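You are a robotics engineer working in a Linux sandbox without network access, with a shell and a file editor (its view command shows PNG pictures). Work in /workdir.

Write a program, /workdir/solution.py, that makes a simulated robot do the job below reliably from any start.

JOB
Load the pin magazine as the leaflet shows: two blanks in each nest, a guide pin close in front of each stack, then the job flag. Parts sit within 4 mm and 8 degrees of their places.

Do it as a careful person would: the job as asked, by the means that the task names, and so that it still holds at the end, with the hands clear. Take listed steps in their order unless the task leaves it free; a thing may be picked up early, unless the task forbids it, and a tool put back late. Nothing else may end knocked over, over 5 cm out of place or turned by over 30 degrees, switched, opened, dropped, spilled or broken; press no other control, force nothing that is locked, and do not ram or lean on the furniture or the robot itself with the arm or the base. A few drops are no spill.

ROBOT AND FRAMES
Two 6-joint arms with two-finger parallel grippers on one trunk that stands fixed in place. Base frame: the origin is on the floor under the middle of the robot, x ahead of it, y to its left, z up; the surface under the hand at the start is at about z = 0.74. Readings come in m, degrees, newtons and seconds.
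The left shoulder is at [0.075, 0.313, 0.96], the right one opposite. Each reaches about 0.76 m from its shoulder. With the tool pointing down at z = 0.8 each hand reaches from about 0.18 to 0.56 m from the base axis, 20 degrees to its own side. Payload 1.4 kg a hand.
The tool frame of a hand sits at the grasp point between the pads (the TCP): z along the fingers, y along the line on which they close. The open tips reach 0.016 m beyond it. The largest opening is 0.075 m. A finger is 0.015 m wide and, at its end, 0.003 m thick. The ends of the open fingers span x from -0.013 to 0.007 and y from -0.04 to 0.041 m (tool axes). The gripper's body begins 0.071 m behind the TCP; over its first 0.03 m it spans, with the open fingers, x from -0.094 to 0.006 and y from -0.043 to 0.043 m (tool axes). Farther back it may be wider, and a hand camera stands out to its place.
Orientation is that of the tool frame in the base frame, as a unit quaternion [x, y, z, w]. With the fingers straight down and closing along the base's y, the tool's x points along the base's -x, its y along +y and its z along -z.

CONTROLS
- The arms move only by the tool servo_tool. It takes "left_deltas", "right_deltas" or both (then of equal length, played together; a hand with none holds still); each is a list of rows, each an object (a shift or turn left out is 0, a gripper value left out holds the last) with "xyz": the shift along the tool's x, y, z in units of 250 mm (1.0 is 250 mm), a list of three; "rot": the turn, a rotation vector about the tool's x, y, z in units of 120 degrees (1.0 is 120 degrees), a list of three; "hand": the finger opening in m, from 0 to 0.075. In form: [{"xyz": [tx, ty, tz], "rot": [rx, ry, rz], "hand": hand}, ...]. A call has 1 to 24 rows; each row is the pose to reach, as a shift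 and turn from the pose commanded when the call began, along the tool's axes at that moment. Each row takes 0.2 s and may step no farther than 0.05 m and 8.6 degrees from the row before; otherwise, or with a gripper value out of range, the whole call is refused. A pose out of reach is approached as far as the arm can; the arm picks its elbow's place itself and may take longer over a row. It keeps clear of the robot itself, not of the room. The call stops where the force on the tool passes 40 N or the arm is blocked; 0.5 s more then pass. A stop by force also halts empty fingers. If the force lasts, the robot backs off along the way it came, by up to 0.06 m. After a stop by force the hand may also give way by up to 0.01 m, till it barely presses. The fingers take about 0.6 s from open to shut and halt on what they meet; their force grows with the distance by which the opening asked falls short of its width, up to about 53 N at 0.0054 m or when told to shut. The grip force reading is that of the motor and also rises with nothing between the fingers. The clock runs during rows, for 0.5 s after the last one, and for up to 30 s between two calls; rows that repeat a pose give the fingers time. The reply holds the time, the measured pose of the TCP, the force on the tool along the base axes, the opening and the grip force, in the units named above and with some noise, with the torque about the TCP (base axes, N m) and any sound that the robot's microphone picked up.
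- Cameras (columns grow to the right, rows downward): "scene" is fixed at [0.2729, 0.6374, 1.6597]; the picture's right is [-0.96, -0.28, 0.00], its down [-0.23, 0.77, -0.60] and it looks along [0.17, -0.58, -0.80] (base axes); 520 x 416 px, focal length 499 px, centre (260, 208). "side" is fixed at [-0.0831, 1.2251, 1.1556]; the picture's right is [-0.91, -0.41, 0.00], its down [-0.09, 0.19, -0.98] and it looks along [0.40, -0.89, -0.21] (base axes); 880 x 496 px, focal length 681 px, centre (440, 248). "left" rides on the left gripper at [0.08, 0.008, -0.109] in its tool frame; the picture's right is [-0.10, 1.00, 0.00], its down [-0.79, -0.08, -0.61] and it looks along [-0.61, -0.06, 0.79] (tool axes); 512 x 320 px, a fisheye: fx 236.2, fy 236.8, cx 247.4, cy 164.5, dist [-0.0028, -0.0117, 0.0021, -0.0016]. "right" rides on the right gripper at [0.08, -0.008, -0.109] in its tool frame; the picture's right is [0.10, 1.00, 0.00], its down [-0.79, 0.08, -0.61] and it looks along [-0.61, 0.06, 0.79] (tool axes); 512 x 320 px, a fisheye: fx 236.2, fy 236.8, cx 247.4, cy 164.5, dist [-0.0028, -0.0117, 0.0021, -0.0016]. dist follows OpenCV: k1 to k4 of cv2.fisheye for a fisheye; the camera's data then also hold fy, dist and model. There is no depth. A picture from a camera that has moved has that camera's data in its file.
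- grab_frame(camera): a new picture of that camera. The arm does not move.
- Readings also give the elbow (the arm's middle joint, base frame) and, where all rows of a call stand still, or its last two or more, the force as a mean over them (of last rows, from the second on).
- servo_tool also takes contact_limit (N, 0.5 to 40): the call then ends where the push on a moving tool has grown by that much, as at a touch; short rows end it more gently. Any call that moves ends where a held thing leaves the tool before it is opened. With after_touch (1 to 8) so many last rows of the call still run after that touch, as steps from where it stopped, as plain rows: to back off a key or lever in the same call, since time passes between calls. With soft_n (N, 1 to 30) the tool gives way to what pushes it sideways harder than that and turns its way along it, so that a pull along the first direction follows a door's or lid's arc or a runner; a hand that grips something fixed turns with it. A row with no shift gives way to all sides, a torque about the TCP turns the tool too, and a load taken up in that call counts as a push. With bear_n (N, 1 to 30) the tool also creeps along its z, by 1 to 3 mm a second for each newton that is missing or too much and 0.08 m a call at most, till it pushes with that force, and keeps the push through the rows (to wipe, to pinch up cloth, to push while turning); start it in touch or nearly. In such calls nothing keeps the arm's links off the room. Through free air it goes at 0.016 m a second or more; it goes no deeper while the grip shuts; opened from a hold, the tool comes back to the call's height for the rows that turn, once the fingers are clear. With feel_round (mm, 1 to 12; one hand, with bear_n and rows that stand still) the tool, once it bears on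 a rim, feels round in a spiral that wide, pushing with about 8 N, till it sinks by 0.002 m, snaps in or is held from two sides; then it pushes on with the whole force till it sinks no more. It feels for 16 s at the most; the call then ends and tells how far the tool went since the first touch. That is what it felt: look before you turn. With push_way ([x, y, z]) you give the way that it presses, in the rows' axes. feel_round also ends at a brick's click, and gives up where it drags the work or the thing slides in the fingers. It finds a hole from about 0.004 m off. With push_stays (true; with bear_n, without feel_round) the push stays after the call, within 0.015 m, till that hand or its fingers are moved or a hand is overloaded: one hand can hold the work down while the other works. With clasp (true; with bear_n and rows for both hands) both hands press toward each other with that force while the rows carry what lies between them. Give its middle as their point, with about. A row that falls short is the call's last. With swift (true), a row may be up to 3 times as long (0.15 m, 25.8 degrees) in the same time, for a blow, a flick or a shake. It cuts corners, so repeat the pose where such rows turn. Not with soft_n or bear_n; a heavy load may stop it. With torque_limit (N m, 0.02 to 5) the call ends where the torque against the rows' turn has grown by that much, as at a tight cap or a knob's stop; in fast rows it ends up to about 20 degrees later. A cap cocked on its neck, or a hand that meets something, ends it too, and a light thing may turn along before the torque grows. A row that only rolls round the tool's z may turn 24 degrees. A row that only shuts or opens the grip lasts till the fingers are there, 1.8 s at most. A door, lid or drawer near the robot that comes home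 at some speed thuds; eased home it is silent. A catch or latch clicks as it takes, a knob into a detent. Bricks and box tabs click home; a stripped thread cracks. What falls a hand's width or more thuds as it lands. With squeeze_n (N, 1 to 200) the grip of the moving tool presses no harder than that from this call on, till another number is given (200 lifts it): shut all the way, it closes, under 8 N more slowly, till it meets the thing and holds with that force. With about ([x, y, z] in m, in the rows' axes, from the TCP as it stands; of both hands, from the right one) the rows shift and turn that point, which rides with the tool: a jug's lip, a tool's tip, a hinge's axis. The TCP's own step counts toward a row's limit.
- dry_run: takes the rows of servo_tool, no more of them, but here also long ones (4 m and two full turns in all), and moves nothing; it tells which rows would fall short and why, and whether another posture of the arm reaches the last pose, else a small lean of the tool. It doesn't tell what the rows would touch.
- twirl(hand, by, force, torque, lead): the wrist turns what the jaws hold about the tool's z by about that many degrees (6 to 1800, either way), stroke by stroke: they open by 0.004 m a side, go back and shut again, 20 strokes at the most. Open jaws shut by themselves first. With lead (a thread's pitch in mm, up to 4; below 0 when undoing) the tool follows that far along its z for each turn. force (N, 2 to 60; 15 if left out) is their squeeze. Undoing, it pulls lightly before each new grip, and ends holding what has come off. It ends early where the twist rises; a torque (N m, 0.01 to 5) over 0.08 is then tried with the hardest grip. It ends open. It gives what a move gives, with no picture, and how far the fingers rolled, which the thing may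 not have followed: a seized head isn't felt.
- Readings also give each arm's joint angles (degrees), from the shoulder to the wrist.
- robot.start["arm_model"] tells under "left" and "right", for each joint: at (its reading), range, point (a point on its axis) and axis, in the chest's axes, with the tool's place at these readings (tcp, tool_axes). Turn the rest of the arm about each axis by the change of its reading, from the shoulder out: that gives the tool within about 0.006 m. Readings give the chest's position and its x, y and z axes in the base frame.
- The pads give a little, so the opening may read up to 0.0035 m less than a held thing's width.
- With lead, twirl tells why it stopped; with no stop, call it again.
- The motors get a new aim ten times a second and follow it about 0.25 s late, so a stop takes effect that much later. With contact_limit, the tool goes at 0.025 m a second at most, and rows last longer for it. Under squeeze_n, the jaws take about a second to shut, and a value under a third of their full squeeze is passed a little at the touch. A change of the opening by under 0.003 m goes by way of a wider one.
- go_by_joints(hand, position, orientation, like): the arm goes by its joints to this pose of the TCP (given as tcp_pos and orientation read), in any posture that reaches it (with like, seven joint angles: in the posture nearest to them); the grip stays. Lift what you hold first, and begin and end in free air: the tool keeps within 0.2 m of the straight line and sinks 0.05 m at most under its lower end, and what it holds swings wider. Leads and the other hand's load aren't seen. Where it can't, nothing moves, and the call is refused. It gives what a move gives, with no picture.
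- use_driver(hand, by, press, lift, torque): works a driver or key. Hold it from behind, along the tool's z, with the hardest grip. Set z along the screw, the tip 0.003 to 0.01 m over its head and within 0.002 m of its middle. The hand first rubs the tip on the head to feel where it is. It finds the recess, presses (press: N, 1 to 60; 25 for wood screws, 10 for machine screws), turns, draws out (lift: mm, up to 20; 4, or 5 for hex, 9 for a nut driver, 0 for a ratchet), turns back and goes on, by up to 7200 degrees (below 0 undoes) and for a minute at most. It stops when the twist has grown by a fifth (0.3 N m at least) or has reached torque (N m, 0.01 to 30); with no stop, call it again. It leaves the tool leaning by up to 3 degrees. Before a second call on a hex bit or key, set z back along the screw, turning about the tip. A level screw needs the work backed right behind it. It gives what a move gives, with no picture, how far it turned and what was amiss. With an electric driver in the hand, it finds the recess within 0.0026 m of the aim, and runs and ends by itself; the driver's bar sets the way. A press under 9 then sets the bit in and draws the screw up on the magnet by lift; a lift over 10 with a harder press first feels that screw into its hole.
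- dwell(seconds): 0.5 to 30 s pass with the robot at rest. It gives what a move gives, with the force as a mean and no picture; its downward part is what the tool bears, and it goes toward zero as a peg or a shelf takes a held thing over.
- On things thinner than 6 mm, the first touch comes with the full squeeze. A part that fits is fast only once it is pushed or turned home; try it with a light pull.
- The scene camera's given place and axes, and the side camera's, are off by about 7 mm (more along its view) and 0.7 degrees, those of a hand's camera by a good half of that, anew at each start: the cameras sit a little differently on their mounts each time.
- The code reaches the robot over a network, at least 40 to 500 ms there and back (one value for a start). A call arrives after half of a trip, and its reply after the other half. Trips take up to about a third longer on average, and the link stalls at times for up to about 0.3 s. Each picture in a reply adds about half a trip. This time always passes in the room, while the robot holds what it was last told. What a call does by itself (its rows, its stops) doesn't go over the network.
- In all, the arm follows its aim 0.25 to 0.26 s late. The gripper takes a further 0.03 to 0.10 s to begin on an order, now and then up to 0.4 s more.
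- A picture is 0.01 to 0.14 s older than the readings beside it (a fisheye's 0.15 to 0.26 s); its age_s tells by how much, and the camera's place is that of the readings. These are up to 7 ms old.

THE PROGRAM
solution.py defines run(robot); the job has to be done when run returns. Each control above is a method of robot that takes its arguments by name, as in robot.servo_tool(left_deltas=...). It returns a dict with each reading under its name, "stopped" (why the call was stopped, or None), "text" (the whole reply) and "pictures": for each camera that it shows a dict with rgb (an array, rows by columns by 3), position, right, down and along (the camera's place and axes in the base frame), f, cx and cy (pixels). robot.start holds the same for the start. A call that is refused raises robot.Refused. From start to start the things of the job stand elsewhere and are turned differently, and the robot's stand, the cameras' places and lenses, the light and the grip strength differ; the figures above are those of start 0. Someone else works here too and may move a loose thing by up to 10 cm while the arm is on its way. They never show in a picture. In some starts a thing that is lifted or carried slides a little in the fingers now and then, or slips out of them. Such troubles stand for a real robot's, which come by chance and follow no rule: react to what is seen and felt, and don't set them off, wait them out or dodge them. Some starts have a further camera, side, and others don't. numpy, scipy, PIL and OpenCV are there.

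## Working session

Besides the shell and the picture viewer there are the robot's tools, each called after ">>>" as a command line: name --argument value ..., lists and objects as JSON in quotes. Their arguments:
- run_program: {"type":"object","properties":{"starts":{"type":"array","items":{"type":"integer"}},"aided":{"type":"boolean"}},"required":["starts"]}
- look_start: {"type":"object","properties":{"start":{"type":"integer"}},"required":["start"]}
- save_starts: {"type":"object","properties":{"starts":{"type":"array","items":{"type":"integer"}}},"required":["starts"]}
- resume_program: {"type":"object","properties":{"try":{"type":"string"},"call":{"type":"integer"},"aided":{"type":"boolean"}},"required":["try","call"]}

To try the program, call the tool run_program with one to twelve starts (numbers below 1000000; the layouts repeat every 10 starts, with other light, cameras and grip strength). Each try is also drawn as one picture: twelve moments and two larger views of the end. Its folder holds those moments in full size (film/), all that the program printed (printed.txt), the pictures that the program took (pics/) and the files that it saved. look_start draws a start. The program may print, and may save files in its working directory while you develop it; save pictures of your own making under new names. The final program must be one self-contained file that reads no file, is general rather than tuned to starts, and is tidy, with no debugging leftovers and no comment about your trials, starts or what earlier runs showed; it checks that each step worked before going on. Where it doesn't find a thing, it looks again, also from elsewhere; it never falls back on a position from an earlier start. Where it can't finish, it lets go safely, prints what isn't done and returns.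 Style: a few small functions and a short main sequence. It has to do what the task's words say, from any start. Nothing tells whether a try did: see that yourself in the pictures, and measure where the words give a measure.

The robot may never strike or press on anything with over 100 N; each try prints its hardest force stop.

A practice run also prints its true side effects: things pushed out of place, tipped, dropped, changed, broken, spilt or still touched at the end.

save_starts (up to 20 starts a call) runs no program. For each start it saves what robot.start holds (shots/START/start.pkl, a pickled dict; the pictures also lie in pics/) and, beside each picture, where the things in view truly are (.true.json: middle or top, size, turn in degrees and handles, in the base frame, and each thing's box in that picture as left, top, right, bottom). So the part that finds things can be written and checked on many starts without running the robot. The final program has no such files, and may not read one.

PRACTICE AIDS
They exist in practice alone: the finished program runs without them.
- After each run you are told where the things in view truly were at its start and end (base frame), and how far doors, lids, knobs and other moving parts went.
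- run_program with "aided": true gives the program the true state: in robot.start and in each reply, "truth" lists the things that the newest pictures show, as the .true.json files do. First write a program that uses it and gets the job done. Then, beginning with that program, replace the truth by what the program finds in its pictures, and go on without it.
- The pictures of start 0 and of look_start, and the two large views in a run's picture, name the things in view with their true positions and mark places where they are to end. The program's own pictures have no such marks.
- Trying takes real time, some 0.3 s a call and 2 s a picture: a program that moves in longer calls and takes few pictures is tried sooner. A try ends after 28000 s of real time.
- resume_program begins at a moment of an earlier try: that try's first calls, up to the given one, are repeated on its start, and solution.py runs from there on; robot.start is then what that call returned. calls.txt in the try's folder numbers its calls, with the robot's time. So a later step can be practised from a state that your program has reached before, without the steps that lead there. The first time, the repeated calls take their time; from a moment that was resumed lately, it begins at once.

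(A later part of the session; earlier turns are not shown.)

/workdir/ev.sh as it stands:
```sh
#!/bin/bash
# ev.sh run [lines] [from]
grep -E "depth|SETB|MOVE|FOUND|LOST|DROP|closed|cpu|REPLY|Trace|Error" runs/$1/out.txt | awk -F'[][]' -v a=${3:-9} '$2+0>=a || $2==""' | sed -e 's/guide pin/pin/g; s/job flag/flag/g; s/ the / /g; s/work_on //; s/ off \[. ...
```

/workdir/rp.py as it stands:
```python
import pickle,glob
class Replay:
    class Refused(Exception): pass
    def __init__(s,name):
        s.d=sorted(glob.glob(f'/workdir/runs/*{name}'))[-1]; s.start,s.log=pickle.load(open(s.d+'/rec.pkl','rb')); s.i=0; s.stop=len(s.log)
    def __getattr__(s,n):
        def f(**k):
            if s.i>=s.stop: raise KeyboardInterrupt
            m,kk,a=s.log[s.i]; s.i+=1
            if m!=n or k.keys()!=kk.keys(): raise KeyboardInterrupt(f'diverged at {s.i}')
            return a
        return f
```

```bash
cd /workdir && cat src/3_arm.py
```

```text
# ---------------------------------------------------------------- arms

JOINTS = [0, 1, 3, 4, 5, 6]
FRICTION = np.array([0.25, 0.78, 0.42, 0.4, 0.34, 0.4]) * DEG
STIFFNESS = np.array([80, 80, 80, 10, 10, 10])  # N m / rad
OWN_LOAD = 0.5  # N of the hand's weight that the motors don't make up for
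SLACK = np.array([0.1, 0.15, 0.15, 0.25, 0.25, 0.25]) * DEG
BACKLASH, STEP_NOISE, STAND_TILT = 0.13 * DEG, 0.08 * DEG, -0.9 * DEG
JOINT_CHOICES = np.array(list(product((0, 1), repeat=6)))
EMPTY = 5 * MM
SAFE_HEIGHT, SAFE_RADIUS = TABLE + 0.125, 0.57


def pose_gap(goal, pose):
    """Shift and turn from a pose to the goal, along the base axes."""
    turn = goal[..., :3, :3] @ np.swapaxes(pose[..., :3, :3], -1, -2)
    return np.concatenate([place_of(goal) - place_of(pose), turn_of(turn)], -1)


def steps_between(start, end, stride):
    """Evenly spaced poses after start and up to end, none more than one servo row apart."""
    shift, turn = twist_of(inv(start) @ end).reshape(2, 3)
    count = 1 + int(max(norm(shift) / stride, norm(turn) / (8 * DEG)))
    shares = np.arange(1, count + 1)[:, None] / count
    return start @ frame(shares * shift, shares * turn)


class Linkage:
    """The kinematics of one arm."""

    def __init__(self, start, side):
        model = {key: np.array(value, float) for key, value in start["arm_model"][side].items()}
        chest = frame(start["chest position"], turn_of(np.array(start["chest axes"]).T))
        self.tool = chest @ frame(model["tcp"], turn_of(model["tool_axes"].T))
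        self.points, self.axes = apply(chest, model["point"][JOINTS]), unit(model["axis"][JOINTS]) @ chest[:3, :3].T
        self.zero, self.base = model["at"][JOINTS] * DEG, level(self.points[0])
        self.low = (model["range"][JOINTS, 0] + [5, 5, 18, 4, 5, 5]) * DEG
        self.high = (model["range"][JOINTS, 1] - [5, 5, 15, 4, 5, 5]) * DEG
        self.screws = np.zeros((6, 4, 4))
        self.screws[:, :3, :3] = np.cross(np.eye(3), self.axes[:, None])
        self.screws[:, :3, 3] = np.cross(self.points, self.axes)

    def links(self, angles):
        turn = (angles - self.zero)[..., None, None]
        links = np.eye(4) + np.sin(turn) * self.screws + (1 - np.cos(turn)) * (self.screws @ self.screws)
        for i in range(1, 6):
            links[..., i, :, :] = links[..., i - 1, :, :] @ links[..., i, :, :]
        return links

    def forward(self, angles):
        return self.links(angles)[..., 5, :, :] @ self.tool

    def jacobian(self, angles):
        links = self.links(angles)
        axes = (links[..., :3, :3] @ self.axes[..., None])[..., 0]
        levers = place_of(links[..., 5:, :, :] @ self.tool) - apply(links, self.points[:, None])[..., 0, :]
        return np.swapaxes(np.concatenate([np.cross(axes, levers), axes], -1), -1, -2)

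    def limited(self, angles):
        return np.clip(angles, self.low, self.high)

    def facing(self, goals):
        """A relaxed posture turned toward each goal."""
        swing = wrapped(bearing(place_of(goals) - self.base) - bearing(self.points[3] - self.base))
        relaxed = np.r_[self.zero[0], np.array([30, 90, 45, 90, 0]) * DEG]
        return relaxed + np.multiply.outer(swing * self.axes[0, 2], np.eye(6)[0])

    def inverse(self, goals, angles, error):
        """Readings that bring the tool nearest to the goals, place before turn, if the joints are off by error."""
        for lever in np.r_[np.geomspace(0.3, 0.05, 10), [0.05] * 4]:
            weights = np.repeat([1, lever], 3)[:, None]
            gap = weights * pose_gap(goals, self.forward(angles + error))[..., None]
            slopes = np.swapaxes(weights * self.jacobian(angles + error), -1, -2)
            damping = (1e-6 + 0.2 * (gap ** 2).sum(-2, keepdims=True)) * np.eye(6)
            for _ in range(2):
                step = np.linalg.solve(slopes @ np.swapaxes(slopes, -1, -2) + damping, slopes @ gap)[..., 0]
                slopes = slopes * np.where(step > 0, angles < self.high, angles > self.low)[..., None]
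            angles = self.limited(angles + step)
        return angles


class Arm:
    """One arm with its camera. Its pose is where the tool is believed to be, not where it is read."""

    shape = None

    def __init__(self, scene, side):
        self.scene, self.side, self.robot, self.belief = scene, side, scene.robot, scene.belief
        self.linkage = Linkage(self.robot.start, side)
        self.stand = Body(self.belief, None, None, frame(self.linkage.points[0], STAND_TILT * Y),
                          spread((8, 3, 2.5), (0.2, 0.4, 0)))
        self.offset = self.belief.add(np.array([0.7, 0.9, 0.7, 2.2, 2.3, 2.7]) * DEG)
        self.sag = self.belief.add(np.array([0, 1, 0.8, 1, 1.5, 0]) * DEG)
        self.slack = self.belief.add(SLACK)
        self.slots = np.r_[self.stand.slot, self.offset, self.sag, self.slack]
        self.angles, self.lash, self.droop, self.load = self.linkage.zero, 0.0, np.zeros(6), 0.0
        self.read(self.robot.start)
        self.aim, self.was_stopped = self.linkage.forward(self.angles), False
        mount = inv(self.aim) @ camera_pose(self.robot.start["pictures"][side])
        self.camera = Body(self.belief, None, self, mount, spread((3, 3, 6), 0.4))

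    def read(self, reply):
        angles = np.array(reply[f"{self.side}_joint angles"])[JOINTS] * DEG
        slopes = self.linkage.jacobian(angles)[:3]
        gap = reply[f"{self.side}_tcp_pos"] - place_of(self.linkage.forward(angles))
        angles += slopes.T @ np.linalg.solve(slopes @ slopes.T + 0.003 * np.eye(3), gap)
        change = angles - self.angles
        self.belief.forget(self.slack, SLACK, np.exp(-0.01 - norm(change) / (25 * DEG)))
        self.lash = np.clip(self.lash - change[0], -BACKLASH, BACKLASH)
        self.angles, self.levers, self.opening = angles, slopes[2], reply[f"{self.side}_opening"]
        self.force = np.array(reply[f"{self.side}_ft_force"])  #D

    @property
    def error(self):
        mean = self.belief.mean
        return mean[self.offset] + mean[self.sag] * self.levers + mean[self.slack] + self.lash * np.eye(6)[0]

    @property
    def pose(self):
        return self.poses_at(self.angles)

    @property
    def held(self):
        return next((body for body in self.scene.bodies if body.parent is self), None)

    @property
    def drift(self):
        return self.stand.pose @ frame(-self.linkage.points[0])

    def poses_at(self, angles):
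        return self.drift @ self.linkage.forward(angles + self.error)

    def solve(self, goals, near=None):
        near = self.linkage.facing(goals) if near is None else near
        return self.linkage.inverse(inv(self.drift) @ goals, near, self.error)

    def view(self):
        return View(self.robot.grab_frame(camera=self.side)["pictures"][self.side], self.camera, self.opening)

    def send(self, aims, **hand):
        for first in range(0, len(aims), 24):
            chunk = np.array(aims[first:first + 24])
            rows = [{"xyz": (step[:3] / 0.25).tolist(), "rot": (step[3:] / (120 * DEG)).tolist(), **hand}
                    for step in twist_of(inv(self.aim) @ chunk)]
            reply = self.robot.servo_tool(**{f"{self.side}_deltas": rows})
            self.read(reply)
            self.aim = chunk[-1]
            if reply["stopped"] or "out of reach" in reply["text"]:
                for arm in self.scene.arms:
                    arm.aim, arm.was_stopped = arm.linkage.forward(arm.angles), True
                raise Setback(f"the {self.side} arm stopped: {reply['stopped'] or 'out of reach'}")
            if self.held and self.opening < EMPTY:
                raise Setback(f"the {self.held.shape.name} is no longer between the fingers")

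    def renew_aim(self):
        """After a stop of either arm the commanded pose is known only roughly, so command one outright."""
        self.was_stopped = False
        self.read(self.robot.go_by_joints(
            hand=self.side, position=place_of(self.aim).tolist(), like=np.insert(self.angles / DEG, 2, 0).tolist(),
            orientation=Rotation.from_matrix(self.aim[:3, :3]).as_quat().tolist()))

    def grip(self, opening):
        self.send([self.aim] * 3, hand=float(np.clip(opening, 0, WIDEST)))

    def follow(self, path, free=True, push=0):
        """Pass through rows of joint readings, leading each joint by its friction and droop; push is in N, down."""
        ways = np.tanh(np.diff(np.vstack([self.angles, path]), axis=0) / (0.05 * DEG))
        aims = [self.aim]
        lift = (OWN_LOAD + self.load - push) * self.linkage.jacobian(path)[:, 2] / STIFFNESS
        led = np.maximum(path + lift + self.droop + FRICTION * ways, self.linkage.low - 2.2 * DEG)
        for aim in self.linkage.forward(led):
            aims += list(steps_between(aims[-1], aim, 0.048))
        self.send(aims[1:] + aims[-1:] * 2)
        DBG.moves.append((self.side, DBG.n, free, path[-1], self.droop + lift[-1], ways[-1], self.angles, bool(self.held)))  #D
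        if free:
            self.droop = np.clip(self.droop + 0.45 * (path[-1] - self.angles), -2.2 * DEG, 2.2 * DEG)

    def line(self, goal, stride=0.02, free=True, push=0):
        path = [self.angles]
        for pose in steps_between(self.pose, goal, stride):
            path.append(self.solve(pose, path[-1]))
        self.follow(np.array(path[1:]), free, push)

    def settle(self, goal, tolerance, point=PAD, tries=8):
        """Creep until a point of the tool is where the goal has it, moving as few joints as will do."""
        weights = np.array([1, 1, 0.6, 0.04, 0.04, 0.02])
        for allowed in np.linspace(tolerance, 1.6 * tolerance, tries):
            gap = weights * pose_gap(goal @ frame(point), self.pose @ frame(point))
            DBG.line.append(f"({norm(gap) * 1e3:.1f})")  #D
            if norm(gap[:3]) < allowed and norm(gap[3:]) < max(allowed, MM):
                return
            slopes = self.linkage.jacobian(self.angles + self.error)
            slopes[:3] += np.cross(slopes[3:].T, self.pose[:3, :3] @ point).T
            choices = weights[:, None] * slopes * JOINT_CHOICES[1:, None]
            steps = self.linkage.limited(self.angles + np.linalg.pinv(choices) @ gap) - self.angles
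            left = gap - np.einsum("nij,nj->ni", choices, steps)
            cost = (left ** 2).sum(1) + STEP_NOISE ** 2 * (choices ** 2).sum((1, 2)) + 1e-4 * (steps ** 2).sum(1)
            self.follow(self.angles + steps[[cost.argmin()]])

    def raised(self, poses):
        """The poses lifted till the hand and its load are above all things."""
        points = hand_points(self.opening)
        if self.held:
            points = np.vstack([points, apply(self.held.local, shape_points(self.held.shape))])
        return shifted(poses, np.maximum(SAFE_HEIGHT - apply(poses, points)[..., 2:].min(-2), 0) * UP)

    def cross_to(self, goal):
        """Rise, and swing to a pose straight above the goal with the hand drawn in."""
        above = self.raised(self.pose)
        if above[2, 3] > self.pose[2, 3] + 5 * MM:
            self.line(above)
        if self.was_stopped:
            self.renew_aim()
        end = self.solve(self.raised(goal), self.solve(goal))
        path = np.linspace(self.angles, end, 3 + int(abs(end - self.angles).max() / (5 * DEG)))
        poses = self.raised(self.poses_at(path))
        out = level(place_of(poses)) - self.linkage.base
        swung = np.minimum(abs(bearing(out) - bearing(out[0])), abs(bearing(out) - bearing(out[-1])))
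        inward = np.clip(norm(out, axis=1) - SAFE_RADIUS, 0, swung)
        self.follow(self.solve(shifted(poses, -inward[:, None] * unit(out)), path)[1:])

    def park(self):
        out = np.sign(self.linkage.base[1]) * 80 * DEG
        goal = shifted(hand_turn(out, 15 * DEG), self.linkage.base + 0.27 * heading(out) + 0.98 * UP)
        if norm(place_of(goal) - place_of(self.pose)) > 0.06:
            self.cross_to(goal)

    def face(self, point, distance, pitch, swing=0.0):
        """Bring the camera to look at a point from above the things."""
        turn = hand_turn(bearing(point - self.linkage.base) + swing, pitch)
        sighted = place_of(self.camera.local) + distance * unit(np.array([-0.35, 0, 0.94]))
        self.cross_to(shifted(turn, point - turn[:3, :3] @ sighted))
        if not self.held and self.opening < 0.9 * WIDEST:
            self.grip(WIDEST)

    def lay_down(self, spot):
        """Lower what is held onto the table as it sits in the fingers, and let go."""
        part, turn = self.held, hand_turn(bearing(spot - self.linkage.base), 25 * DEG)
        points = apply(turn, np.vstack([TIP_CORNERS, apply(part.local, shape_points(part.shape))]))
        goal = shifted(turn, spot - points[points[:, 2].argmin()])
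        self.cross_to(goal)
        self.line(goal, 0.01, free=False)
        part.lose()
        self.grip(WIDEST)

    def sight_fingers(self, view):
        return match(view, self, lambda: fingers_outline(self.opening), 0.6)
```

```bash
cd /workdir && cat dbg.py | head -120; cat lg.sh; cat x8.py; cat st.py
```

```text
# ---- development harness (never part of the final file)
import pickle as _pk, time as _tm
class _Dbg:
    def __init__(s): s.views=[]; s.quiet=False; s.truth=[]; s.n=0; s.keep=False; s.line=[]; s.cands=[]; s.moves=[]; s.marks={}; s.seen=[]
    def match(s,view,body,pixels,normals,gaps,strength,misses,share,surprise,least):
        name=body.shape.name if getattr(body,'shape',None) else 'fingers'
        ok=share>=least and surprise<=7
        s.line.append(f"{name[:2]}{'' if ok else '!'}{share:.2f}/{surprise:.1f}/{len(gaps)}")
        s.marks.setdefault(s.n,[]).append((np.float32(pixels+normals*(gaps-misses)[:,None]),(strength>.25)&(abs(misses)<1),ok))
        s.seen.append((s.n,name,inv(view.camera.pose)@body.pose@body.belief.error(body.belief.jitter),share,ok,len(gaps)))
        if s.keep:
            if not hasattr(view,'marks'): view.marks=[]; view.n=s.n; s.views.append(view)
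            view.marks.append((pixels+normals*(gaps-misses)[:,None],(strength>.25)&(abs(misses)<1),ok))
    def cand(s,*a): s.cands.append(a)
    def __call__(s,*a):
        if not s.quiet:
            with np.printoptions(precision=1,suppress=True,linewidth=200):
                if s.line: print('      see',' '.join(s.line))
                print(f'[{s.n}]',*a)
        s.line=[]
    def true(s,scene,body):
        "estimate minus truth of a body's middle, in the magazine's axes (mm), and true tilt"
        T=[t for t in s.truth if t['name']==body.shape.name]; m=getattr(s,'mag',None)
        if not T or not m: return ''
        h=max(x.foot[2]+x.height for x in body.shape.solids)/2
        rel=inv(scene.magazine.pose)@body.pose; e=apply(rel,np.array([[0,0,h]]))[0]
        B=inv(frame([*m['centre'][:2],TABLE],m['yaw']*DEG*UP)); P=apply(B,np.array([t['centre'] for t in T])); i=norm(P-e,axis=1).argmin()
        return f"est {(e*1e3).round(1)} tilt {np.degrees(np.arccos(min(1,rel[2,2]))):.1f} yaw {np.degrees(bearing(rel[:3,0])):.0f} | est-true {((e-P[i])*1e3).round(1)} true tilt {T[i]['tilt']} yaw {T[i]['yaw']-m['yaw']}"
    def draw(s,view,k=2):
        im=cv2.resize(np.uint8(255*np.clip(view.image/255,0,1)**.8),None,fx=k,fy=k,interpolation=cv2.INTER_CUBIC)
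        for px,good,ok in view.marks:
            for u,g in zip(px,good):
                u=np.clip((u+.5)*k-.5,-9,9999).round().astype(int); cv2.rectangle(im,tuple(u),tuple(u+(k>1.4)),((0,255,0) if ok else (0,200,255)) if g else (255,0,0),-1)
        if view.opening is not None: im=im[::-1,::-1].copy()
        cv2.putText(im,str(view.n),(5,25),0,.8,(255,0,0),2); return im
DBG=_Dbg()
class Recorder:
    def __init__(s,r):
        s.r=r; s.start=dict(r.start); s.Refused=r.Refused; s.log=[]; s.note(r.start)
        if len(s.start.get('pictures',{}))<3:
            s.start['pictures']={}
            for c in ('left','right','scene'):
                a=r.grab_frame(camera=c); s.note(a); s.start['pictures'].update(a['pictures'])
            for h in ('left','right'):
                a=r.go_by_joints(hand=h,position=list(s.start[h+'_tcp_pos']),orientation=list(s.start[h+'_orientation']))
    def note(s,a):
        if a.get('truth'):
            DBG.truth=a['truth']
            for t in a['truth']:
                if 'maga' in t['name']: DBG.mag=t
    def __getattr__(s,n):
        def f(**k):
            a=getattr(s.r,n)(**k); s.log.append((n,k,a)); DBG.n+=1; s.note(a)
            odd={x:y for x,y in a.items() if y and not x.startswith(('left_','right_','chest','left joints','right joints')) and x not in('text','time','truth','pictures','taken','stops so far')}
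            if odd: DBG('REPLY',odd)
            return a
        return f
    def save(s):
        _pk.dump((s.start,s.log),open('rec.pkl','wb')); _pk.dump((DBG.moves,DBG.marks),open('dbg.pkl','wb')); _pk.dump(DBG.seen,open('seen.pkl','wb')); _pk.dump(DBG.states,open('states.pkl','wb'))
def _named(robot): return dict({k:v for k,v in globals().items() if isinstance(v,Shape) or isinstance(v,type) and v.__module__==Shape.__module__},robot=robot,refused=robot.Refused)
def dump_state(L):
    import io
    ids={id(v):k for k,v in _named(L.scene.robot).items()}; f=io.BytesIO()
    class P(_pk.Pickler):
        def persistent_id(s,o): return 'patch' if isinstance(o,Patch) else ids.get(id(o))
    P(f).dump((L,DBG.truth,getattr(DBG,'mag',None),DBG.n)); return f.getvalue()
def load_state(data,robot):
    import io
    named=_named(robot)
    class U(_pk.Unpickler):
        def persistent_load(s,k): return named.get(k)
    L,DBG.truth,DBG.mag,DBG.n=U(io.BytesIO(data)).load()
    for b in L.scene.things: b.patches=[]
    L.scene.arms=L.arms
    return L
DBG.states={}
#!/bin/bash
# lg.sh run from to [see]
d=$(ls -d /workdir/runs/*$1 | tail -1)
awk -v a=$2 -v b=$3 -v s=${4:-0} '/^      see/{p=$0;next} /^\[/{n=substr($1,2)+0} n>=a&&n<=b{if(s&&p)print p; print} {p=""}' $d/out.txt | sed 's/look //; s/ yaw [-0-9.]*//g; s/est-true/e/; s/true tilt/tt/; s/  */ /g; s/\[ /[/g; s/ \]/]/g' | cut -c1-${5:-200}

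_bring=Loader.bring; _dropped=Counter(); _send=Arm.send; TRIES=7
def bring(self, move, stand_off, hover):
    arm=move.arm; name=move.seat.name; rnd=self.rnd
    if not _dropped[name] and 'free' not in name:
        _dropped[name]+=1
        if rnd.random()<SHARE[is_blank(move.part.shape)]:
            calls=[]
            def send(s,aims,**hand):
                calls.append(1)
                if len(calls)<3: return _send(s,aims,**hand)
                Arm.send=_send; k=int(rnd.integers(0,min(len(aims)-2,20))); chunk=np.array((aims+aims[-1:]*3)[:k+3])
                rows=[{"xyz":(t[:3]/.25).tolist(),"rot":(t[3:]/(120*DEG)).tolist()} for t in twist_of(inv(s.aim)@chunk)]
                rows[k]['hand']=s.opening+.005
                s.read(s.robot.servo_tool(**{f'{s.side}_deltas':rows})); s.aim=chunk[-1]
                DBG('DROP',name,k,len(aims),place_of(s.pose)*1e3)
                raise Setback('dropped')
            Arm.send=send
    try: _bring(self,move,stand_off,hover)
    finally: Arm.send=_send
Loader.bring=bring
SHARE=(.4,1)
def run(robot):
    L=Loader(robot); L.rnd=np.random.default_rng(int(robot.start['pictures']['left']['rgb'].sum())); L.get_bearings()
    for _ in range(3):
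        L.load()
        if not L.open_seats(): break
        s=L.open_seats()[0]; DBG('SETBACK GAVE UP',s.name)
        L.scene.seats=[x for x in L.scene.seats if x is not s and not('lower' in s.name and x.name==s.name.replace('lower','upper'))]
    L.finish()
from dev import *
from rp import Replay
import sys,pickle,os
np.set_printoptions(precision=2,suppress=True,linewidth=200)
def state(run,n):
    r=Replay(run); f=f'v/states_{run}.pkl'; S=pickle.load(open(f if os.path.exists(f) else r.d+'/states.pkl','rb'))
    R=Recorder(r); r.i=n; return load_state(S[n],R),r
```

```bash
cd /workdir && ./ev.sh 035_start56 200 | grep -vE "closed" | tail -60
```

```text
[250] REPLY {'heard': 'thud'}
[250] DROP upper blank of nest 1 0 15 [ 629.4 -219. 905.3]
[250] SETBACK dropped
[251] SETBACK grip large blank is no longer between fingers
[254] FOUND large blank est [267.9 269.6 16. ] tilt 0.0 yaw 108 | est-true [ 0.5 -1.3 -0. ] true tilt 0 yaw 135.0
[254] MOVE upper blank of nest 1 right 2.1 pitch 56 spin 20 tip [ 0.1 0. 12. ]
[281] MOVE upper blank of nest 4 right 0.2 pitch 45 spin 0 tip [-1.4 0. 12. ]
[289] LOST small blank
[293] REPLY {'heard': 'thud'}
[293] DROP upper blank of nest 4 7 16 [ 540.1 -133.2 906.2]
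[293] SETBACK dropped
[294] SETBACK grip large blank is no longer between fingers
[297] FOUND large blank est [182.4 149. 16. ] tilt 0.0 yaw 108 | est-true [ 0. -1.8 -0. ] true tilt 0 yaw 26.0
[312] FOUND small blank est [335.4 99. 16. ] tilt 0.0 yaw 108 | est-true [-0.3 -0.6 -0. ] true tilt 0 yaw -4.0
[312] MOVE upper blank of nest 4 right 0.1 pitch 35 spin 0 tip [-2.6 0. 12. ]
[335] MOVE upper blank of nest 2 right 1.2 pitch 52 spin 0 tip [-0.5 0. 12. ]
[347] REPLY {'heard': 'thud'}
[347] DROP upper blank of nest 2 6 16 [561.8 -26.6 906.4]
[347] SETBACK dropped
[348] SETBACK grip small blank is no longer between fingers
[351] FOUND small blank est [ 73.7 101.2 18. ] tilt 90.0 yaw -173 | est-true [ 0.5 -0.4 -0. ] true tilt 90 yaw 4.0
[351] MOVE a free spot right 7.1 pitch 105 spin 0 tip [ 6. 0. 12.]
[357] LOST small blank
[357] SETBACK small blank is not where it was
[361] FOUND small blank est [ 73.2 101.6 18. ] tilt 90.0 yaw 3 | est-true [ 0.1 0. -0. ] true tilt 90 yaw 4.0
[361] MOVE a free spot right 7.0 pitch 120 spin 0 tip [ 6. 0. 12.]
[392] MOVE upper blank of nest 2 left 1.4 pitch 56 spin 0 tip [ 0.1 0. 12. ]
[425] MOVE upper blank of nest 3 right 1.0 pitch 45 spin 0 tip [-1.4 0. 12. ]
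[438] REPLY {'heard': 'thud'}
[438] DROP upper blank of nest 3 3 15 [ 507.9 -178.1 897.7]
[438] SETBACK dropped
[439] SETBACK grip small blank is no longer between fingers
[442] FOUND small blank est [261.2 74.9 16. ] tilt 0.0 yaw 108 | est-true [-0.3 -0.6 -0. ] true tilt 0 yaw 7.0
[442] MOVE upper blank of nest 3 right 1.0 pitch 45 spin 0 tip [-1.4 0. 12. ]
[468] MOVE pin of nest 1 left 1.2 pitch 35 spin 0 tip [-2.6 0. 77. ]
[496] depth -0.5 [-0.5 -0.3 -3.1]
[498] depth -0.5 [-0.6 0.3 -9.1]
[501] MOVE pin of nest 4 left 1.1 pitch 35 spin 0 tip [-2.6 0. 77. ]
[513] DROP pin of nest 4 11 16 [421.2 -79.4 965.2]
[513] SETBACK dropped
[514] SETBACK grip pin is no longer between fingers
[522] FOUND pin est [ 33.7 -211.8 5.9] tilt 89.9 yaw 95 | est-true [-4.2 -1.2 -0.1] true tilt 90 yaw 94.0
[522] MOVE pin of nest 4 left 1.6 pitch 56 spin 0 tip [-2.4 0. 70. ]
[549] depth -0.5 [ 0.6 1.7 -2.8]
[551] depth -0.5 [ 0.1 4.1 -8.7]
[554] MOVE pin of nest 2 left 1.0 pitch 35 spin 0 tip [-2.6 0. 77. ]
[567] REPLY {'heard': 'thud'}
[567] DROP pin of nest 2 5 10 [491.9 77.8 961. ]
[567] SETBACK dropped
[568] SETBACK grip pin is no longer between fingers
[573] FOUND pin est [-42.2 -5. 52. ] tilt 1.1 yaw -0 | est-true [86.7 15.9 -0. ] true tilt 0 yaw -19.0
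[573] MOVE pin of nest 3 left 1.1 pitch 35 spin 0 tip [-2.6 0. 77. ]
[595] depth -0.5 [-0.3 0.2 -3.5]
[597] depth -0.5 [-0. 2. -3.6]
[604] depth -1.2 [-0.5 -0.1 -5.6]
[606] depth -1.2 [-0.4 0.3 -8.7]
[609] MOVE flag left 0.0 pitch 35 spin -90 tip [-0. -2.6 46. ]
[634] depth -0.5 [-0.2 0.1 -4.6]
[636] depth -0.5 [ -0.3 0.2 -17.4]
[650] cpu 191
```

```bash
cd /workdir && ./ev.sh 035_start53 200 | grep -vE "closed" | tail -32
```

```text
[624] MOVE flag left 1.3 pitch 12 spin -90 tip [-0. -4.3 46. ]
[638] REPLY {'heard': 'thud'}
[638] DROP flag 3 30 [533.1 353.3 929.7]
[638] SETBACK dropped
[639] SETBACK grip flag is no longer between fingers
[644] FOUND flag est [-13. 273.4 15.5] tilt 72.7 yaw -180 | est-true [ 21.5 20.8 -19.5] true tilt 0 yaw -82.0
[644] MOVE flag left 15.2 pitch 45 spin 90 tip [-0. -3.9 55. ]
[649] LOST flag
[649] SETBACK flag is not where it was
[652] FOUND flag est [-13.5 246.4 17. ] tilt 70.9 yaw -161 | est-true [ 21. -6.2 -18. ] true tilt 0 yaw -82.0
[652] MOVE a free hole left 7.8 pitch 56 spin 90 tip [-0. 2.4 55. ]
[656] LOST flag
[656] SETBACK flag is not where it was
[659] FOUND flag est [-17.4 274.3 15.5] tilt 73.2 yaw -163 | est-true [ 17.1 21.6 -19.5] true tilt 0 yaw -82.0
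[659] MOVE flag left 16.9 pitch 35 spin 90 tip [-0. -5.1 55. ]
[663] LOST flag
[663] SETBACK flag is not where it was
[666] FOUND flag est [ -5.9 249.5 16.7] tilt 71.1 yaw -135 | est-true [ 28.6 -3.2 -18.3] true tilt 0 yaw -82.0
[666] MOVE flag left 3.2 pitch 45 spin -90 tip [-0. 3.9 55. ]
[670] LOST flag
[670] SETBACK flag is not where it was
[673] FOUND flag est [-30.1 263.5 35.1] tilt 14.8 yaw -85 | est-true [ 4.4 10.8 0.1] true tilt 0 yaw -82.0
[673] MOVE flag left 2.1 pitch 12 spin -90 tip [-0. -4.3 55. ]
[677] LOST flag
[677] SETBACK flag is not where it was
[680] FOUND flag est [-13.2 249.3 19.5] tilt 65.1 yaw 18 | est-true [ 21.3 -3.4 -15.5] true tilt 0 yaw -82.0
[680] MOVE flag left 15.8 pitch 45 spin 90 tip [-0. -3.9 55. ]
[684] LOST flag
[684] SETBACK flag is not where it was
[687] FOUND flag est [-17.6 270.9 15.4] tilt 73.9 yaw 9 | est-true [ 16.9 18.3 -19.6] true tilt 0 yaw -82.0
[687] SETBACK GAVE UP flag
[688] cpu 234
```

```bash
cd /workdir && export OMP_NUM_THREADS=1 OPENBLAS_NUM_THREADS=1; ./lg.sh 035_start56 568 574 1 260; ./lg.sh 035_start56 640 650 1 200 | head -12; cat ov.py; python ov.py 035_start56 573,643,646,
```

```text
[568] SETBACK grip the guide pin is no longer between the fingers
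Setback: the guide pin is no longer between the fingers.
 see ma0.96/1.4/283 ra1.00/0.4/26 sm0.72/0.6/40 la0.84/0.5/49 sm0.77/0.2/22 sm0.64/0.5/22 la0.95/0.3/22 sm0.95/0.5/22 gu!0.70/0.4/40 gu!0.68/0.5/40 gu!0.67/1.5/42 gu!0.61/0.5/56
[571] left F [-0.1 0.7 0.2]
 see ma0.97/1.5/300 ra0.99/0.4/68 sm0.87/0.4/39 sm0.85/0.5/40 sm0.91/0.6/22 sm0.67/0.5/21 la0.87/0.3/39 gu!0.72/1.0/40 gu0.75/1.0/40 gu!0.52/1.5/42
[573] FOUND guide pin est [-42.2 -5. 52.] tilt 1.1 | e [86.7 15.9 -0.] tt 0
[573] left F [-1.9 1. 0.7]
[573] MOVE the guide pin of nest 3 left 1.1 pitch 35 spin 0 tip [-2.6 0. 77.] off [0. 0. 6.]
 see ma0.97/1.4/270 ra1.00/0.3/16 la0.87/0.2/15 sm0.74/0.3/31 la0.91/0.1/22 sm0.83/0.6/18 la0.78/0.2/45 sm0.96/0.2/24 la1.00/0.7/22 gu0.95/0.8/38 gu!0.47/0.4/40 gu!0.53/0.3/40 gu0.94/0.7/35 jo0.97/0.4
[643] inspect [0, 0, 0, 0, 0, 0, 0, 0, 0, np.int64(0), np.int64(0), 0, 0]
 see ma0.87/1.2/208 ra0.90/0.3/50 sm0.72/0.2/18 la0.69/0.1/29 sm0.70/0.2/23 la0.88/0.7/41 gu0.90/0.5/42 gu!0.42/0.3/19 gu0.62/1.4/34 gu!0.47/0.4/19 jo0.84/0.3/31
[648] inspect [0, 0, 0, 0, 0, 0, 0, 0, 0, np.int64(0), 0, np.int64(0), 0]
[648] final large blank est [129.4 11.1 40.] tilt 0.0 | e [-0.3 -0.6 -0.] tt 0
[648] final small blank est [-43.1 20.6 72.] tilt 0.0 | e [-0.6 -0.2 -0.] tt 180
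[648] final large blank est [-128.5 10.9 40.] tilt 0.0 | e [-0.8 -0.1 -0.] tt 0
[648] final small blank est [-43.2 20.5 40.] tilt 0.0 | e [-0.7 -0.4 -0.] tt 0
[648] final large blank est [-131.5 10. 72.] tilt 0.0 | e [0. 0.1 -0.] tt 0
[648] final small blank est [43.4 20.1 72.] tilt 0.0 | e [-0.4 -0.4 -0.] tt 0
[648] final large blank est [129.1 11.3 72.] tilt 0.0 | e [-0.7 -0.4 -0.] tt 0
[648] final small blank est [43. 20.2 40.] tilt 0.0 | e [0.2 -0. -0.] tt 180
"overlay sheet: ov.py run first last [step] ; or ov.py run n1,n2,..."
import sys,glob,pickle,cv2,numpy as np
d=sorted(glob.glob(f'runs/*{sys.argv[1]}'))[-1]; start,log=pickle.load(open(d+'/rec.pkl','rb')); _,marks=pickle.load(open(d+'/dbg.pkl','rb'))
G=[i+1 for i,(n,k,a) in enumerate(log) if n=='grab_frame']
N=[min(G,key=lambda g:abs(g-int(x))) for x in sys.argv[2].split(',') if x] if ',' in sys.argv[2] else [g for g in G if int(sys.argv[2])<=g<=int(sys.argv[3])][::int(sys.argv[4]) if len(sys.argv)>4 else 1]
N=N[:12]; k=1 if len(N)>4 else 1.5 if len(N)>1 else 2.5; ims=[]; c=3 if len(N)>4 else 2 if len(N)>1 else 1
for n in N:
    cam,p=list(log[n-1][2]['pictures'].items())[0]
    im=cv2.resize(np.uint8(255*(p['rgb']/255)**.8),None,fx=k,fy=k,interpolation=cv2.INTER_CUBIC)
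    for px,good,ok in marks.get(n,[]):
        for u,g in zip(px,good):
            u=np.clip((u+.5)*k-.5,-9,9999).round().astype(int); cv2.rectangle(im,tuple(u),tuple(u+(k>1.4)),((0,255,0) if ok else (0,200,255)) if g else (255,0,0),-1)
    if cam in('left','right'): im=im[::-1,::-1].copy()
    else: im=cv2.resize(im,(int(512*k),int(320*k)),interpolation=cv2.INTER_AREA)
    cv2.putText(im,str(n),(5,25),0,.8,(255,0,0),2); ims.append(im)
ims+=[ims[0]*0]*(-len(ims)%c)
cv2.imwrite('v/a.png',np.vstack([np.hstack(ims[i:i+c]) for i in range(0,len(ims),c)])[:,:,::-1])
```

View /workdir/v/a.png

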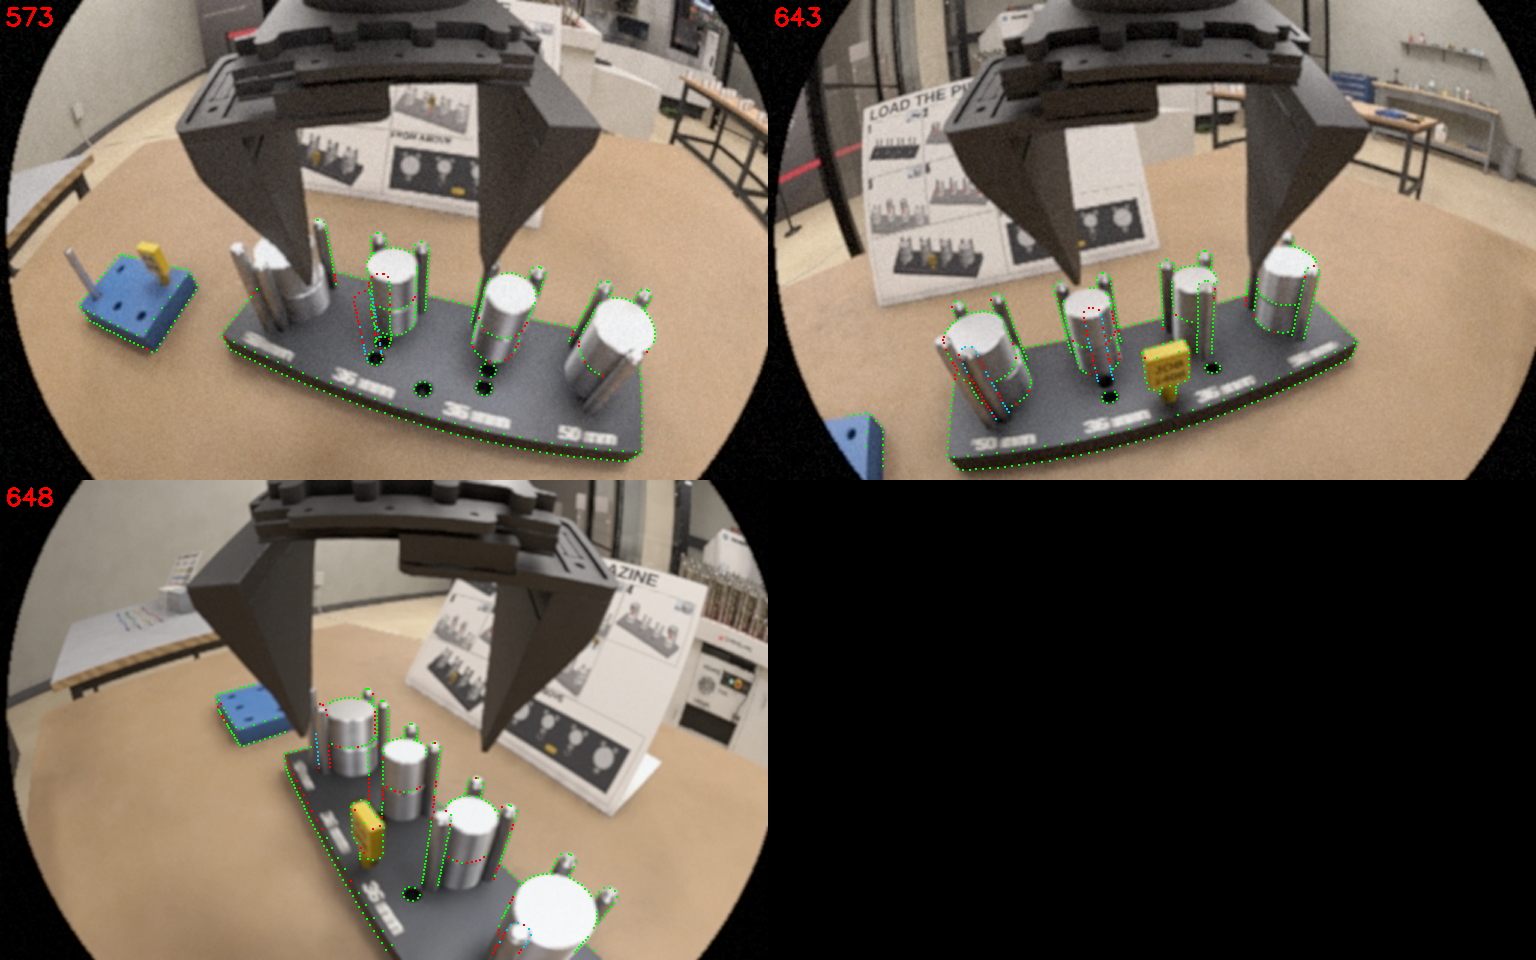

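```bash
cd /workdir && ./ev.sh 035_start51 300 | grep -vE "closed|REPLY|SETBACK dropped|no longer" | cut -c1-125 | head -60
```

```text
[28] MOVE lower blank of nest 1 right 0.2 pitch 45 spin 0 tip [-1.4 0. 12. ]
[45] DROP lower blank of nest 1 11 16 [512.8 77.3 910.2]
[51] FOUND large blank est [-42.1 -20.9 40. ] tilt 0.0 yaw 75 | est-true [-0.7 0.8 -0. ] true tilt 0 yaw -18.0
[51] MOVE lower blank of nest 1 left 0.1 pitch 35 spin 0 tip [-2.6 0. 12. ]
[74] MOVE lower blank of nest 4 right 0.0 pitch 35 spin 0 tip [-2.6 0. 12. ]
[88] DROP lower blank of nest 4 3 9 [ 589.8 -207. 905.6]
[128] MOVE lower blank of nest 4 right 0.0 pitch 35 spin 0 tip [-2.6 0. 12. ]
[152] FOUND large blank est [211.8 -44.7 25. ] tilt 90.0 yaw -95 | est-true [ 0. -1.1 0. ] true tilt 90 yaw -94.0
[152] MOVE lower blank of nest 2 right 0.9 pitch 45 spin 0 tip [-1.4 0. 12. ]
[164] DROP lower blank of nest 2 0 15 [ 523.7 -391.9 900.6]
[168] FOUND small blank est [ 399.6 -180.3 16. ] tilt 0.0 yaw 75 | est-true [-1.2 -2. -0. ] true tilt 0 yaw 33.0
[168] MOVE lower blank of nest 2 right 0.9 pitch 45 spin 0 tip [-1.4 0. 12. ]
[191] MOVE lower blank of nest 3 right 0.9 pitch 45 spin 0 tip [-1.4 0. 12. ]
[203] DROP lower blank of nest 3 1 8 [ 599.7 -142.7 899.4]
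[207] FOUND small blank est [216.8 5.2 16. ] tilt 0.0 yaw 75 | est-true [-0.1 -0.5 -0. ] true tilt 0 yaw 1.0
[207] MOVE lower blank of nest 3 right 0.9 pitch 45 spin 0 tip [-1.4 0. 12. ]
[232] MOVE upper blank of nest 1 right 3.9 pitch 56 spin 0 tip [ 0.1 0. 12. ]
[240] SETBACK large blank does not show clearly
[275] FOUND large blank est [213.5 -39.4 25. ] tilt 90.0 yaw -94 | est-true [1.8 4.1 0. ] true tilt 90 yaw -94.0
[275] MOVE upper blank of nest 1 right 5.2 pitch 59 spin 0 tip [ 0.6 0. 20. ]
[281] SETBACK large blank does not show clearly
[319] MOVE upper blank of nest 1 right 0.5 pitch 52 spin 0 tip [-0.5 0. 12. ]
[330] DROP upper blank of nest 1 12 15 [514.8 80.7 911.5]
[337] FOUND large blank est [-135.4 5.3 40. ] tilt 0.0 yaw 75 | est-true [-0.5 0.6 -0. ] true tilt 0 yaw 11.0
[375] SETBACK no grip brings a large blank to its place
[404] FOUND large blank est [212.6 -40.9 25. ] tilt 90.0 yaw -94 | est-true [0.8 2.6 0. ] true tilt 90 yaw -94.0
[404] MOVE upper blank of nest 1 right 5.2 pitch 59 spin 0 tip [ 0.6 0. 20. ]
[410] SETBACK large blank does not show clearly
[439] FOUND large blank est [212.2 -41.9 25. ] tilt 90.0 yaw -95 | est-true [0.5 1.7 0. ] true tilt 90 yaw -94.0
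[439] MOVE upper blank of nest 1 right 5.2 pitch 59 spin 0 tip [ 0.6 0. 20. ]
[446] SETBACK large blank does not show clearly
[486] FOUND large blank est [ 35.2 104.3 16. ] tilt 0.0 yaw 75 | est-true [-93.3 93. -24. ] true tilt 0 yaw -5.0
[486] SETBACK no grip brings a large blank to its place
[486] SETBACK GAVE UP upper blank of nest 1
[488] SETBACK no grip brings a large blank to its place
[500] SETBACK GAVE UP upper blank of nest 4
[500] MOVE upper blank of nest 2 right 0.9 pitch 45 spin 0 tip [-1.4 0. 12. ]
[529] DROP upper blank of nest 2 13 17 [543.4 -3.3 901.5]
[533] FOUND small blank est [-7.7 -0.7 40. ] tilt 0.0 yaw 75 | est-true [-0.2 0.5 -0. ] true tilt 0 yaw -33.0
[533] MOVE upper blank of nest 2 right 1.7 pitch 45 spin 0 tip [-1.4 0. 12. ]
[575] SETBACK right hand stays 6 mm off its goal
[575] MOVE upper blank of nest 2 right 1.7 pitch 45 spin 0 tip [-1.4 0. 12. ]
[601] MOVE upper blank of nest 3 right 0.9 pitch 45 spin 0 tip [-1.4 0. 12. ]
[614] DROP upper blank of nest 3 9 13 [566.2 -90. 899.8]
[618] FOUND small blank est [100.2 -31.2 40. ] tilt 0.0 yaw 75 | est-true [-0.2 0. -0. ] true tilt 0 yaw 90.0
[618] MOVE upper blank of nest 3 right 0.9 pitch 45 spin 0 tip [-1.4 0. 12. ]
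[640] MOVE pin of nest 1 left 0.0 pitch 35 spin -40 tip [-2.6 0. 70. ]
[663] depth -0.5 [ 0. -1. -3.5]
[665] depth -0.5 [ 0.7 -0.3 -3.4]
[672] depth -1.2 [ 0.1 -0.5 -3.4]
[674] depth -1.2 [ 0.5 -0.2 -3.6]
[685] depth 0.2 [-0.1 -0.3 -3.6]
[687] depth 0.2 [ 0.7 0.2 -3.9]
[696] depth -2 [-0.5 -0.4 -3.1]
[698] depth -2 [ 0.4 0.2 -3.9]
[710] depth 1 [ 0.3 -0.1 -4. ]
[712] depth 1 [ 1.7 1.7 -4. ]
[731] depth -3 [-0.3 -0.3 -3.4]
[733] depth -3 [ 0.5 0.2 -4.2]
[735] SETBACK pin does not go into its hole
```

```bash
cd /workdir && ./ev.sh 035_start58 300 | grep -vE "closed|REPLY|SETBACK dropped|no longer" | cut -c1-125 | head -90
```

```text
[28] MOVE lower blank of nest 1 left 0.3 pitch 45 spin 10 tip [-1.4 0. 12. ]
[43] DROP lower blank of nest 1 3 12 [498.8 -70.8 901.8]
[53] LOST small blank
[55] FOUND small blank est [ 47.8 180.7 16. ] tilt 0.0 yaw 153 | est-true [ 16.7 -30.2 -0. ] true tilt 0 yaw 157.0
[67] LOST small blank
[67] FOUND small blank est [ 28.8 210.7 16. ] tilt 0.0 yaw 153 | est-true [-2.3 -0.2 -0. ] true tilt 0 yaw 157.0
[83] FOUND large blank est [ 51.9 173.9 25. ] tilt 90.0 yaw -43 | est-true [-2.6 0.8 0. ] true tilt 90 yaw 120.0
[83] MOVE a free spot right 10.0 pitch 90 spin -45 tip [ 6. 0. 20.]
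[107] MOVE lower blank of nest 1 left 0.5 pitch 45 spin 10 tip [-1.4 0. 12. ]
[136] MOVE lower blank of nest 4 right 0.5 pitch 35 spin 10 tip [-2.6 0. 12. ]
[152] DROP lower blank of nest 4 13 24 [ 431.9 -158. 904.2]
[156] FOUND large blank est [93.9 86.8 16. ] tilt 0.0 yaw 153 | est-true [-0.7 0.3 -0. ] true tilt 0 yaw 13.0
[156] MOVE lower blank of nest 4 right 0.5 pitch 35 spin 10 tip [-2.6 0. 12. ]
[179] MOVE lower blank of nest 2 left 4.5 pitch 59 spin 0 tip [ 0.6 0. 20. ]
[198] DROP lower blank of nest 2 4 18 [ 420.6 -140.9 915.5]
[204] FOUND small blank est [180.8 244. 16. ] tilt 0.0 yaw 153 | est-true [-2.2 -0.6 -0. ] true tilt 0 yaw 199.0
[204] MOVE a free spot right 4.9 pitch 35 spin -40 tip [-2.6 0. 12. ]
[228] MOVE lower blank of nest 2 left 0.9 pitch 45 spin 0 tip [-1.4 0. 12. ]
[255] MOVE lower blank of nest 3 right 1.6 pitch 0 spin -180 tip [-4.5 0. 12. ]
[273] DROP lower blank of nest 3 11 19 [ 467.6 -120.3 895.9]
[277] FOUND small blank est [-51. 164.9 18. ] tilt 90.0 yaw 37 | est-true [-1.7 -0.5 -0. ] true tilt 90 yaw 210.0
[277] MOVE a free spot right 7.8 pitch 105 spin 0 tip [ 6. 0. 12.]
[302] MOVE lower blank of nest 3 left 1.3 pitch 56 spin 0 tip [ 0.1 0. 12. ]
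[312] SETBACK small blank does not show clearly
[318] FOUND small blank est [ 86.1 -253.4 18. ] tilt 90.0 yaw -27 | est-true [ 1.3 0.8 -0. ] true tilt 90 yaw 332.0
[318] MOVE lower blank of nest 3 left 1.8 pitch 56 spin 0 tip [ 0.1 0. 12. ]
[344] MOVE a free spot right 4.4 pitch 35 spin -40 tip [-2.6 0. 12. ]
[370] MOVE upper blank of nest 1 left 0.3 pitch 45 spin 10 tip [-1.4 0. 12. ]
[385] DROP upper blank of nest 1 15 18 [604.7 6.4 909.7]
[392] FOUND large blank est [-129.2 10.7 40. ] tilt 0.0 yaw 153 | est-true [-1. -1.9 -0. ] true tilt 180 yaw -13.0
[394] SETBACK no grip brings a large blank to its place
[402] SETBACK GAVE UP upper blank of nest 1
[404] SETBACK no grip brings a large blank to its place
[416] SETBACK GAVE UP upper blank of nest 4
[416] MOVE a free spot right 4.9 pitch 35 spin -40 tip [-2.6 0. 12. ]
[440] MOVE upper blank of nest 2 left 0.9 pitch 45 spin 0 tip [-1.4 0. 12. ]
[454] DROP upper blank of nest 2 5 14 [513. 17.6 902.7]
[458] FOUND small blank est [ -59.8 -120.6 16. ] tilt 0.0 yaw 153 | est-true [ 0.1 -0.7 -0. ] true tilt 0 yaw 184.0
[458] MOVE upper blank of nest 2 left 0.9 pitch 45 spin 0 tip [-1.4 0. 12. ]
[480] MOVE upper blank of nest 3 right 1.6 pitch 0 spin -180 tip [-4.5 0. 12. ]
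[494] DROP upper blank of nest 3 0 20 [ 447.9 -326. 895.7]
[498] FOUND small blank est [202.8 230. 16. ] tilt 0.0 yaw 153 | est-true [-1.5 0.8 -0. ] true tilt 0 yaw 202.0
[498] MOVE upper blank of nest 3 right 1.6 pitch 0 spin -180 tip [-4.5 0. 12. ]
[521] MOVE pin of nest 1 left 0.2 pitch 45 spin 40 tip [-1.4 0. 70. ]
[540] DROP pin of nest 1 6 12 [586.4 47.1 967.1]
[562] FOUND pin est [-129. -83.8 5.9] tilt 89.9 yaw 120 | est-true [-0.4 7.8 -0.1] true tilt 90 yaw 110.0
[562] MOVE a free spot right 7.0 pitch 135 spin 0 tip [ 3.5 0. 70. ]
[607] SETBACK right hand stays 15 mm off its goal
[607] MOVE a free spot right 7.1 pitch 135 spin 0 tip [ 3.5 0. 70. ]
[650] SETBACK right hand stays 15 mm off its goal
[650] MOVE a free spot right 7.1 pitch 135 spin 0 tip [ 3.5 0. 70. ]
[694] SETBACK right hand stays 12 mm off its goal
[694] MOVE a free spot right 7.3 pitch 135 spin 0 tip [ 3.5 0. 70. ]
[740] SETBACK right hand stays 10 mm off its goal
[740] MOVE a free spot right 7.2 pitch 135 spin 0 tip [ 3.5 0. 70. ]
[787] SETBACK right hand stays 5 mm off its goal
[787] MOVE a free spot right 7.9 pitch 135 spin -90 tip [ 3.5 0. 70. ]
[835] SETBACK right hand stays 7 mm off its goal
[835] SETBACK GAVE UP pin of nest 1
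[838] cpu 339
```

```bash
cd /workdir && export OMP_NUM_THREADS=1 OPENBLAS_NUM_THREADS=1; ./lg.sh 035_start51 232 240 1 230; ./lg.sh 035_start58 305 312 1 230;  python ov.py 035_start51 236,239,279,281,
```

```text
 see ma0.90/1.2/625 sm0.87/0.3/67 la0.96/0.6/80 sm0.98/0.1/58 la1.00/0.8/59 sm1.00/0.1/22 la!0.59/0.3/17
[232] right est [43. 20.4 40.] tilt 0.0 | e [-0.2 0.3 -0.] tt 0 F [0.5 0.3 -1.9]
[232] MOVE the upper blank of nest 1 right 3.9 pitch 56 spin 0 tip [0.1 0. 12.] off [0. 0. 0.]
 see ma0.89/0.9/157 la!0.67/1.5/43 la!0.72/1.7/43 la0.65/1.6/43 sm0.87/0.5/31 la0.89/0.5/46 sm0.94/0.3/16 sm0.97/0.4/38
[237] right est [211.4 -40.9 25.] tilt 90.0 | e [-0.4 2.6 -0.] tt 90 F [-3.7 1.3 0.4]
 see ma0.93/1.0/136 la!0.49/1.4/74 la!0.51/0.7/74 sm!0.79/0.3/33 sm!0.79/0.1/33 sm0.73/0.3/33 la0.94/0.4/62 sm0.96/0.9/26
[239] right est [211.4 -40.9 25.] tilt 90.0 | e [-0.3 2.6 -0.] tt 90 F [-4.9 1.5 0.7]
 see ma0.90/0.4/136 la!0.49/1.5/74 la!0.49/0.7/74 sm0.85/0.4/33 la0.94/0.4/62 sm1.00/0.6/26
[240] right est [211.4 -40.9 25.] tilt 90.0 | e [-0.3 2.6 -0.] tt 90 F [-4.9 1.5 0.7]
[240] SETBACK work_on the large blank does not show clearly
Setback: the large blank does not show clearly.
 see ma0.96/1.5/151 ra1.00/0.7/31 sm!0.70/0.2/44 sm!0.68/0.2/44 sm0.68/0.3/44 sm0.96/0.5/26 gu1.00/0.3/14 la0.97/0.4/34
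[309] left est [86. -254.1 18.] tilt 90.0 | e [1.2 0.1 -0.] tt 90 F [-1.4 1.9 0.5]
 see ma0.99/0.8/70 sm!0.58/0.8/64 sm!0.52/1.3/64
[311] left est [86. -254.1 18.] tilt 90.0 | e [1.2 0.1 -0.] tt 90 F [0. 0.4 0.9]
 see ma0.97/0.7/69 sm!0.56/0.6/62 sm!0.56/0.6/62
[312] left est [86. -254.1 18.] tilt 90.0 | e [1.2 0.1 -0.] tt 90 F [0. 0.4 0.9]
[312] SETBACK work_on the small blank does not show clearly
Setback: the small blank does not show clearly.
```

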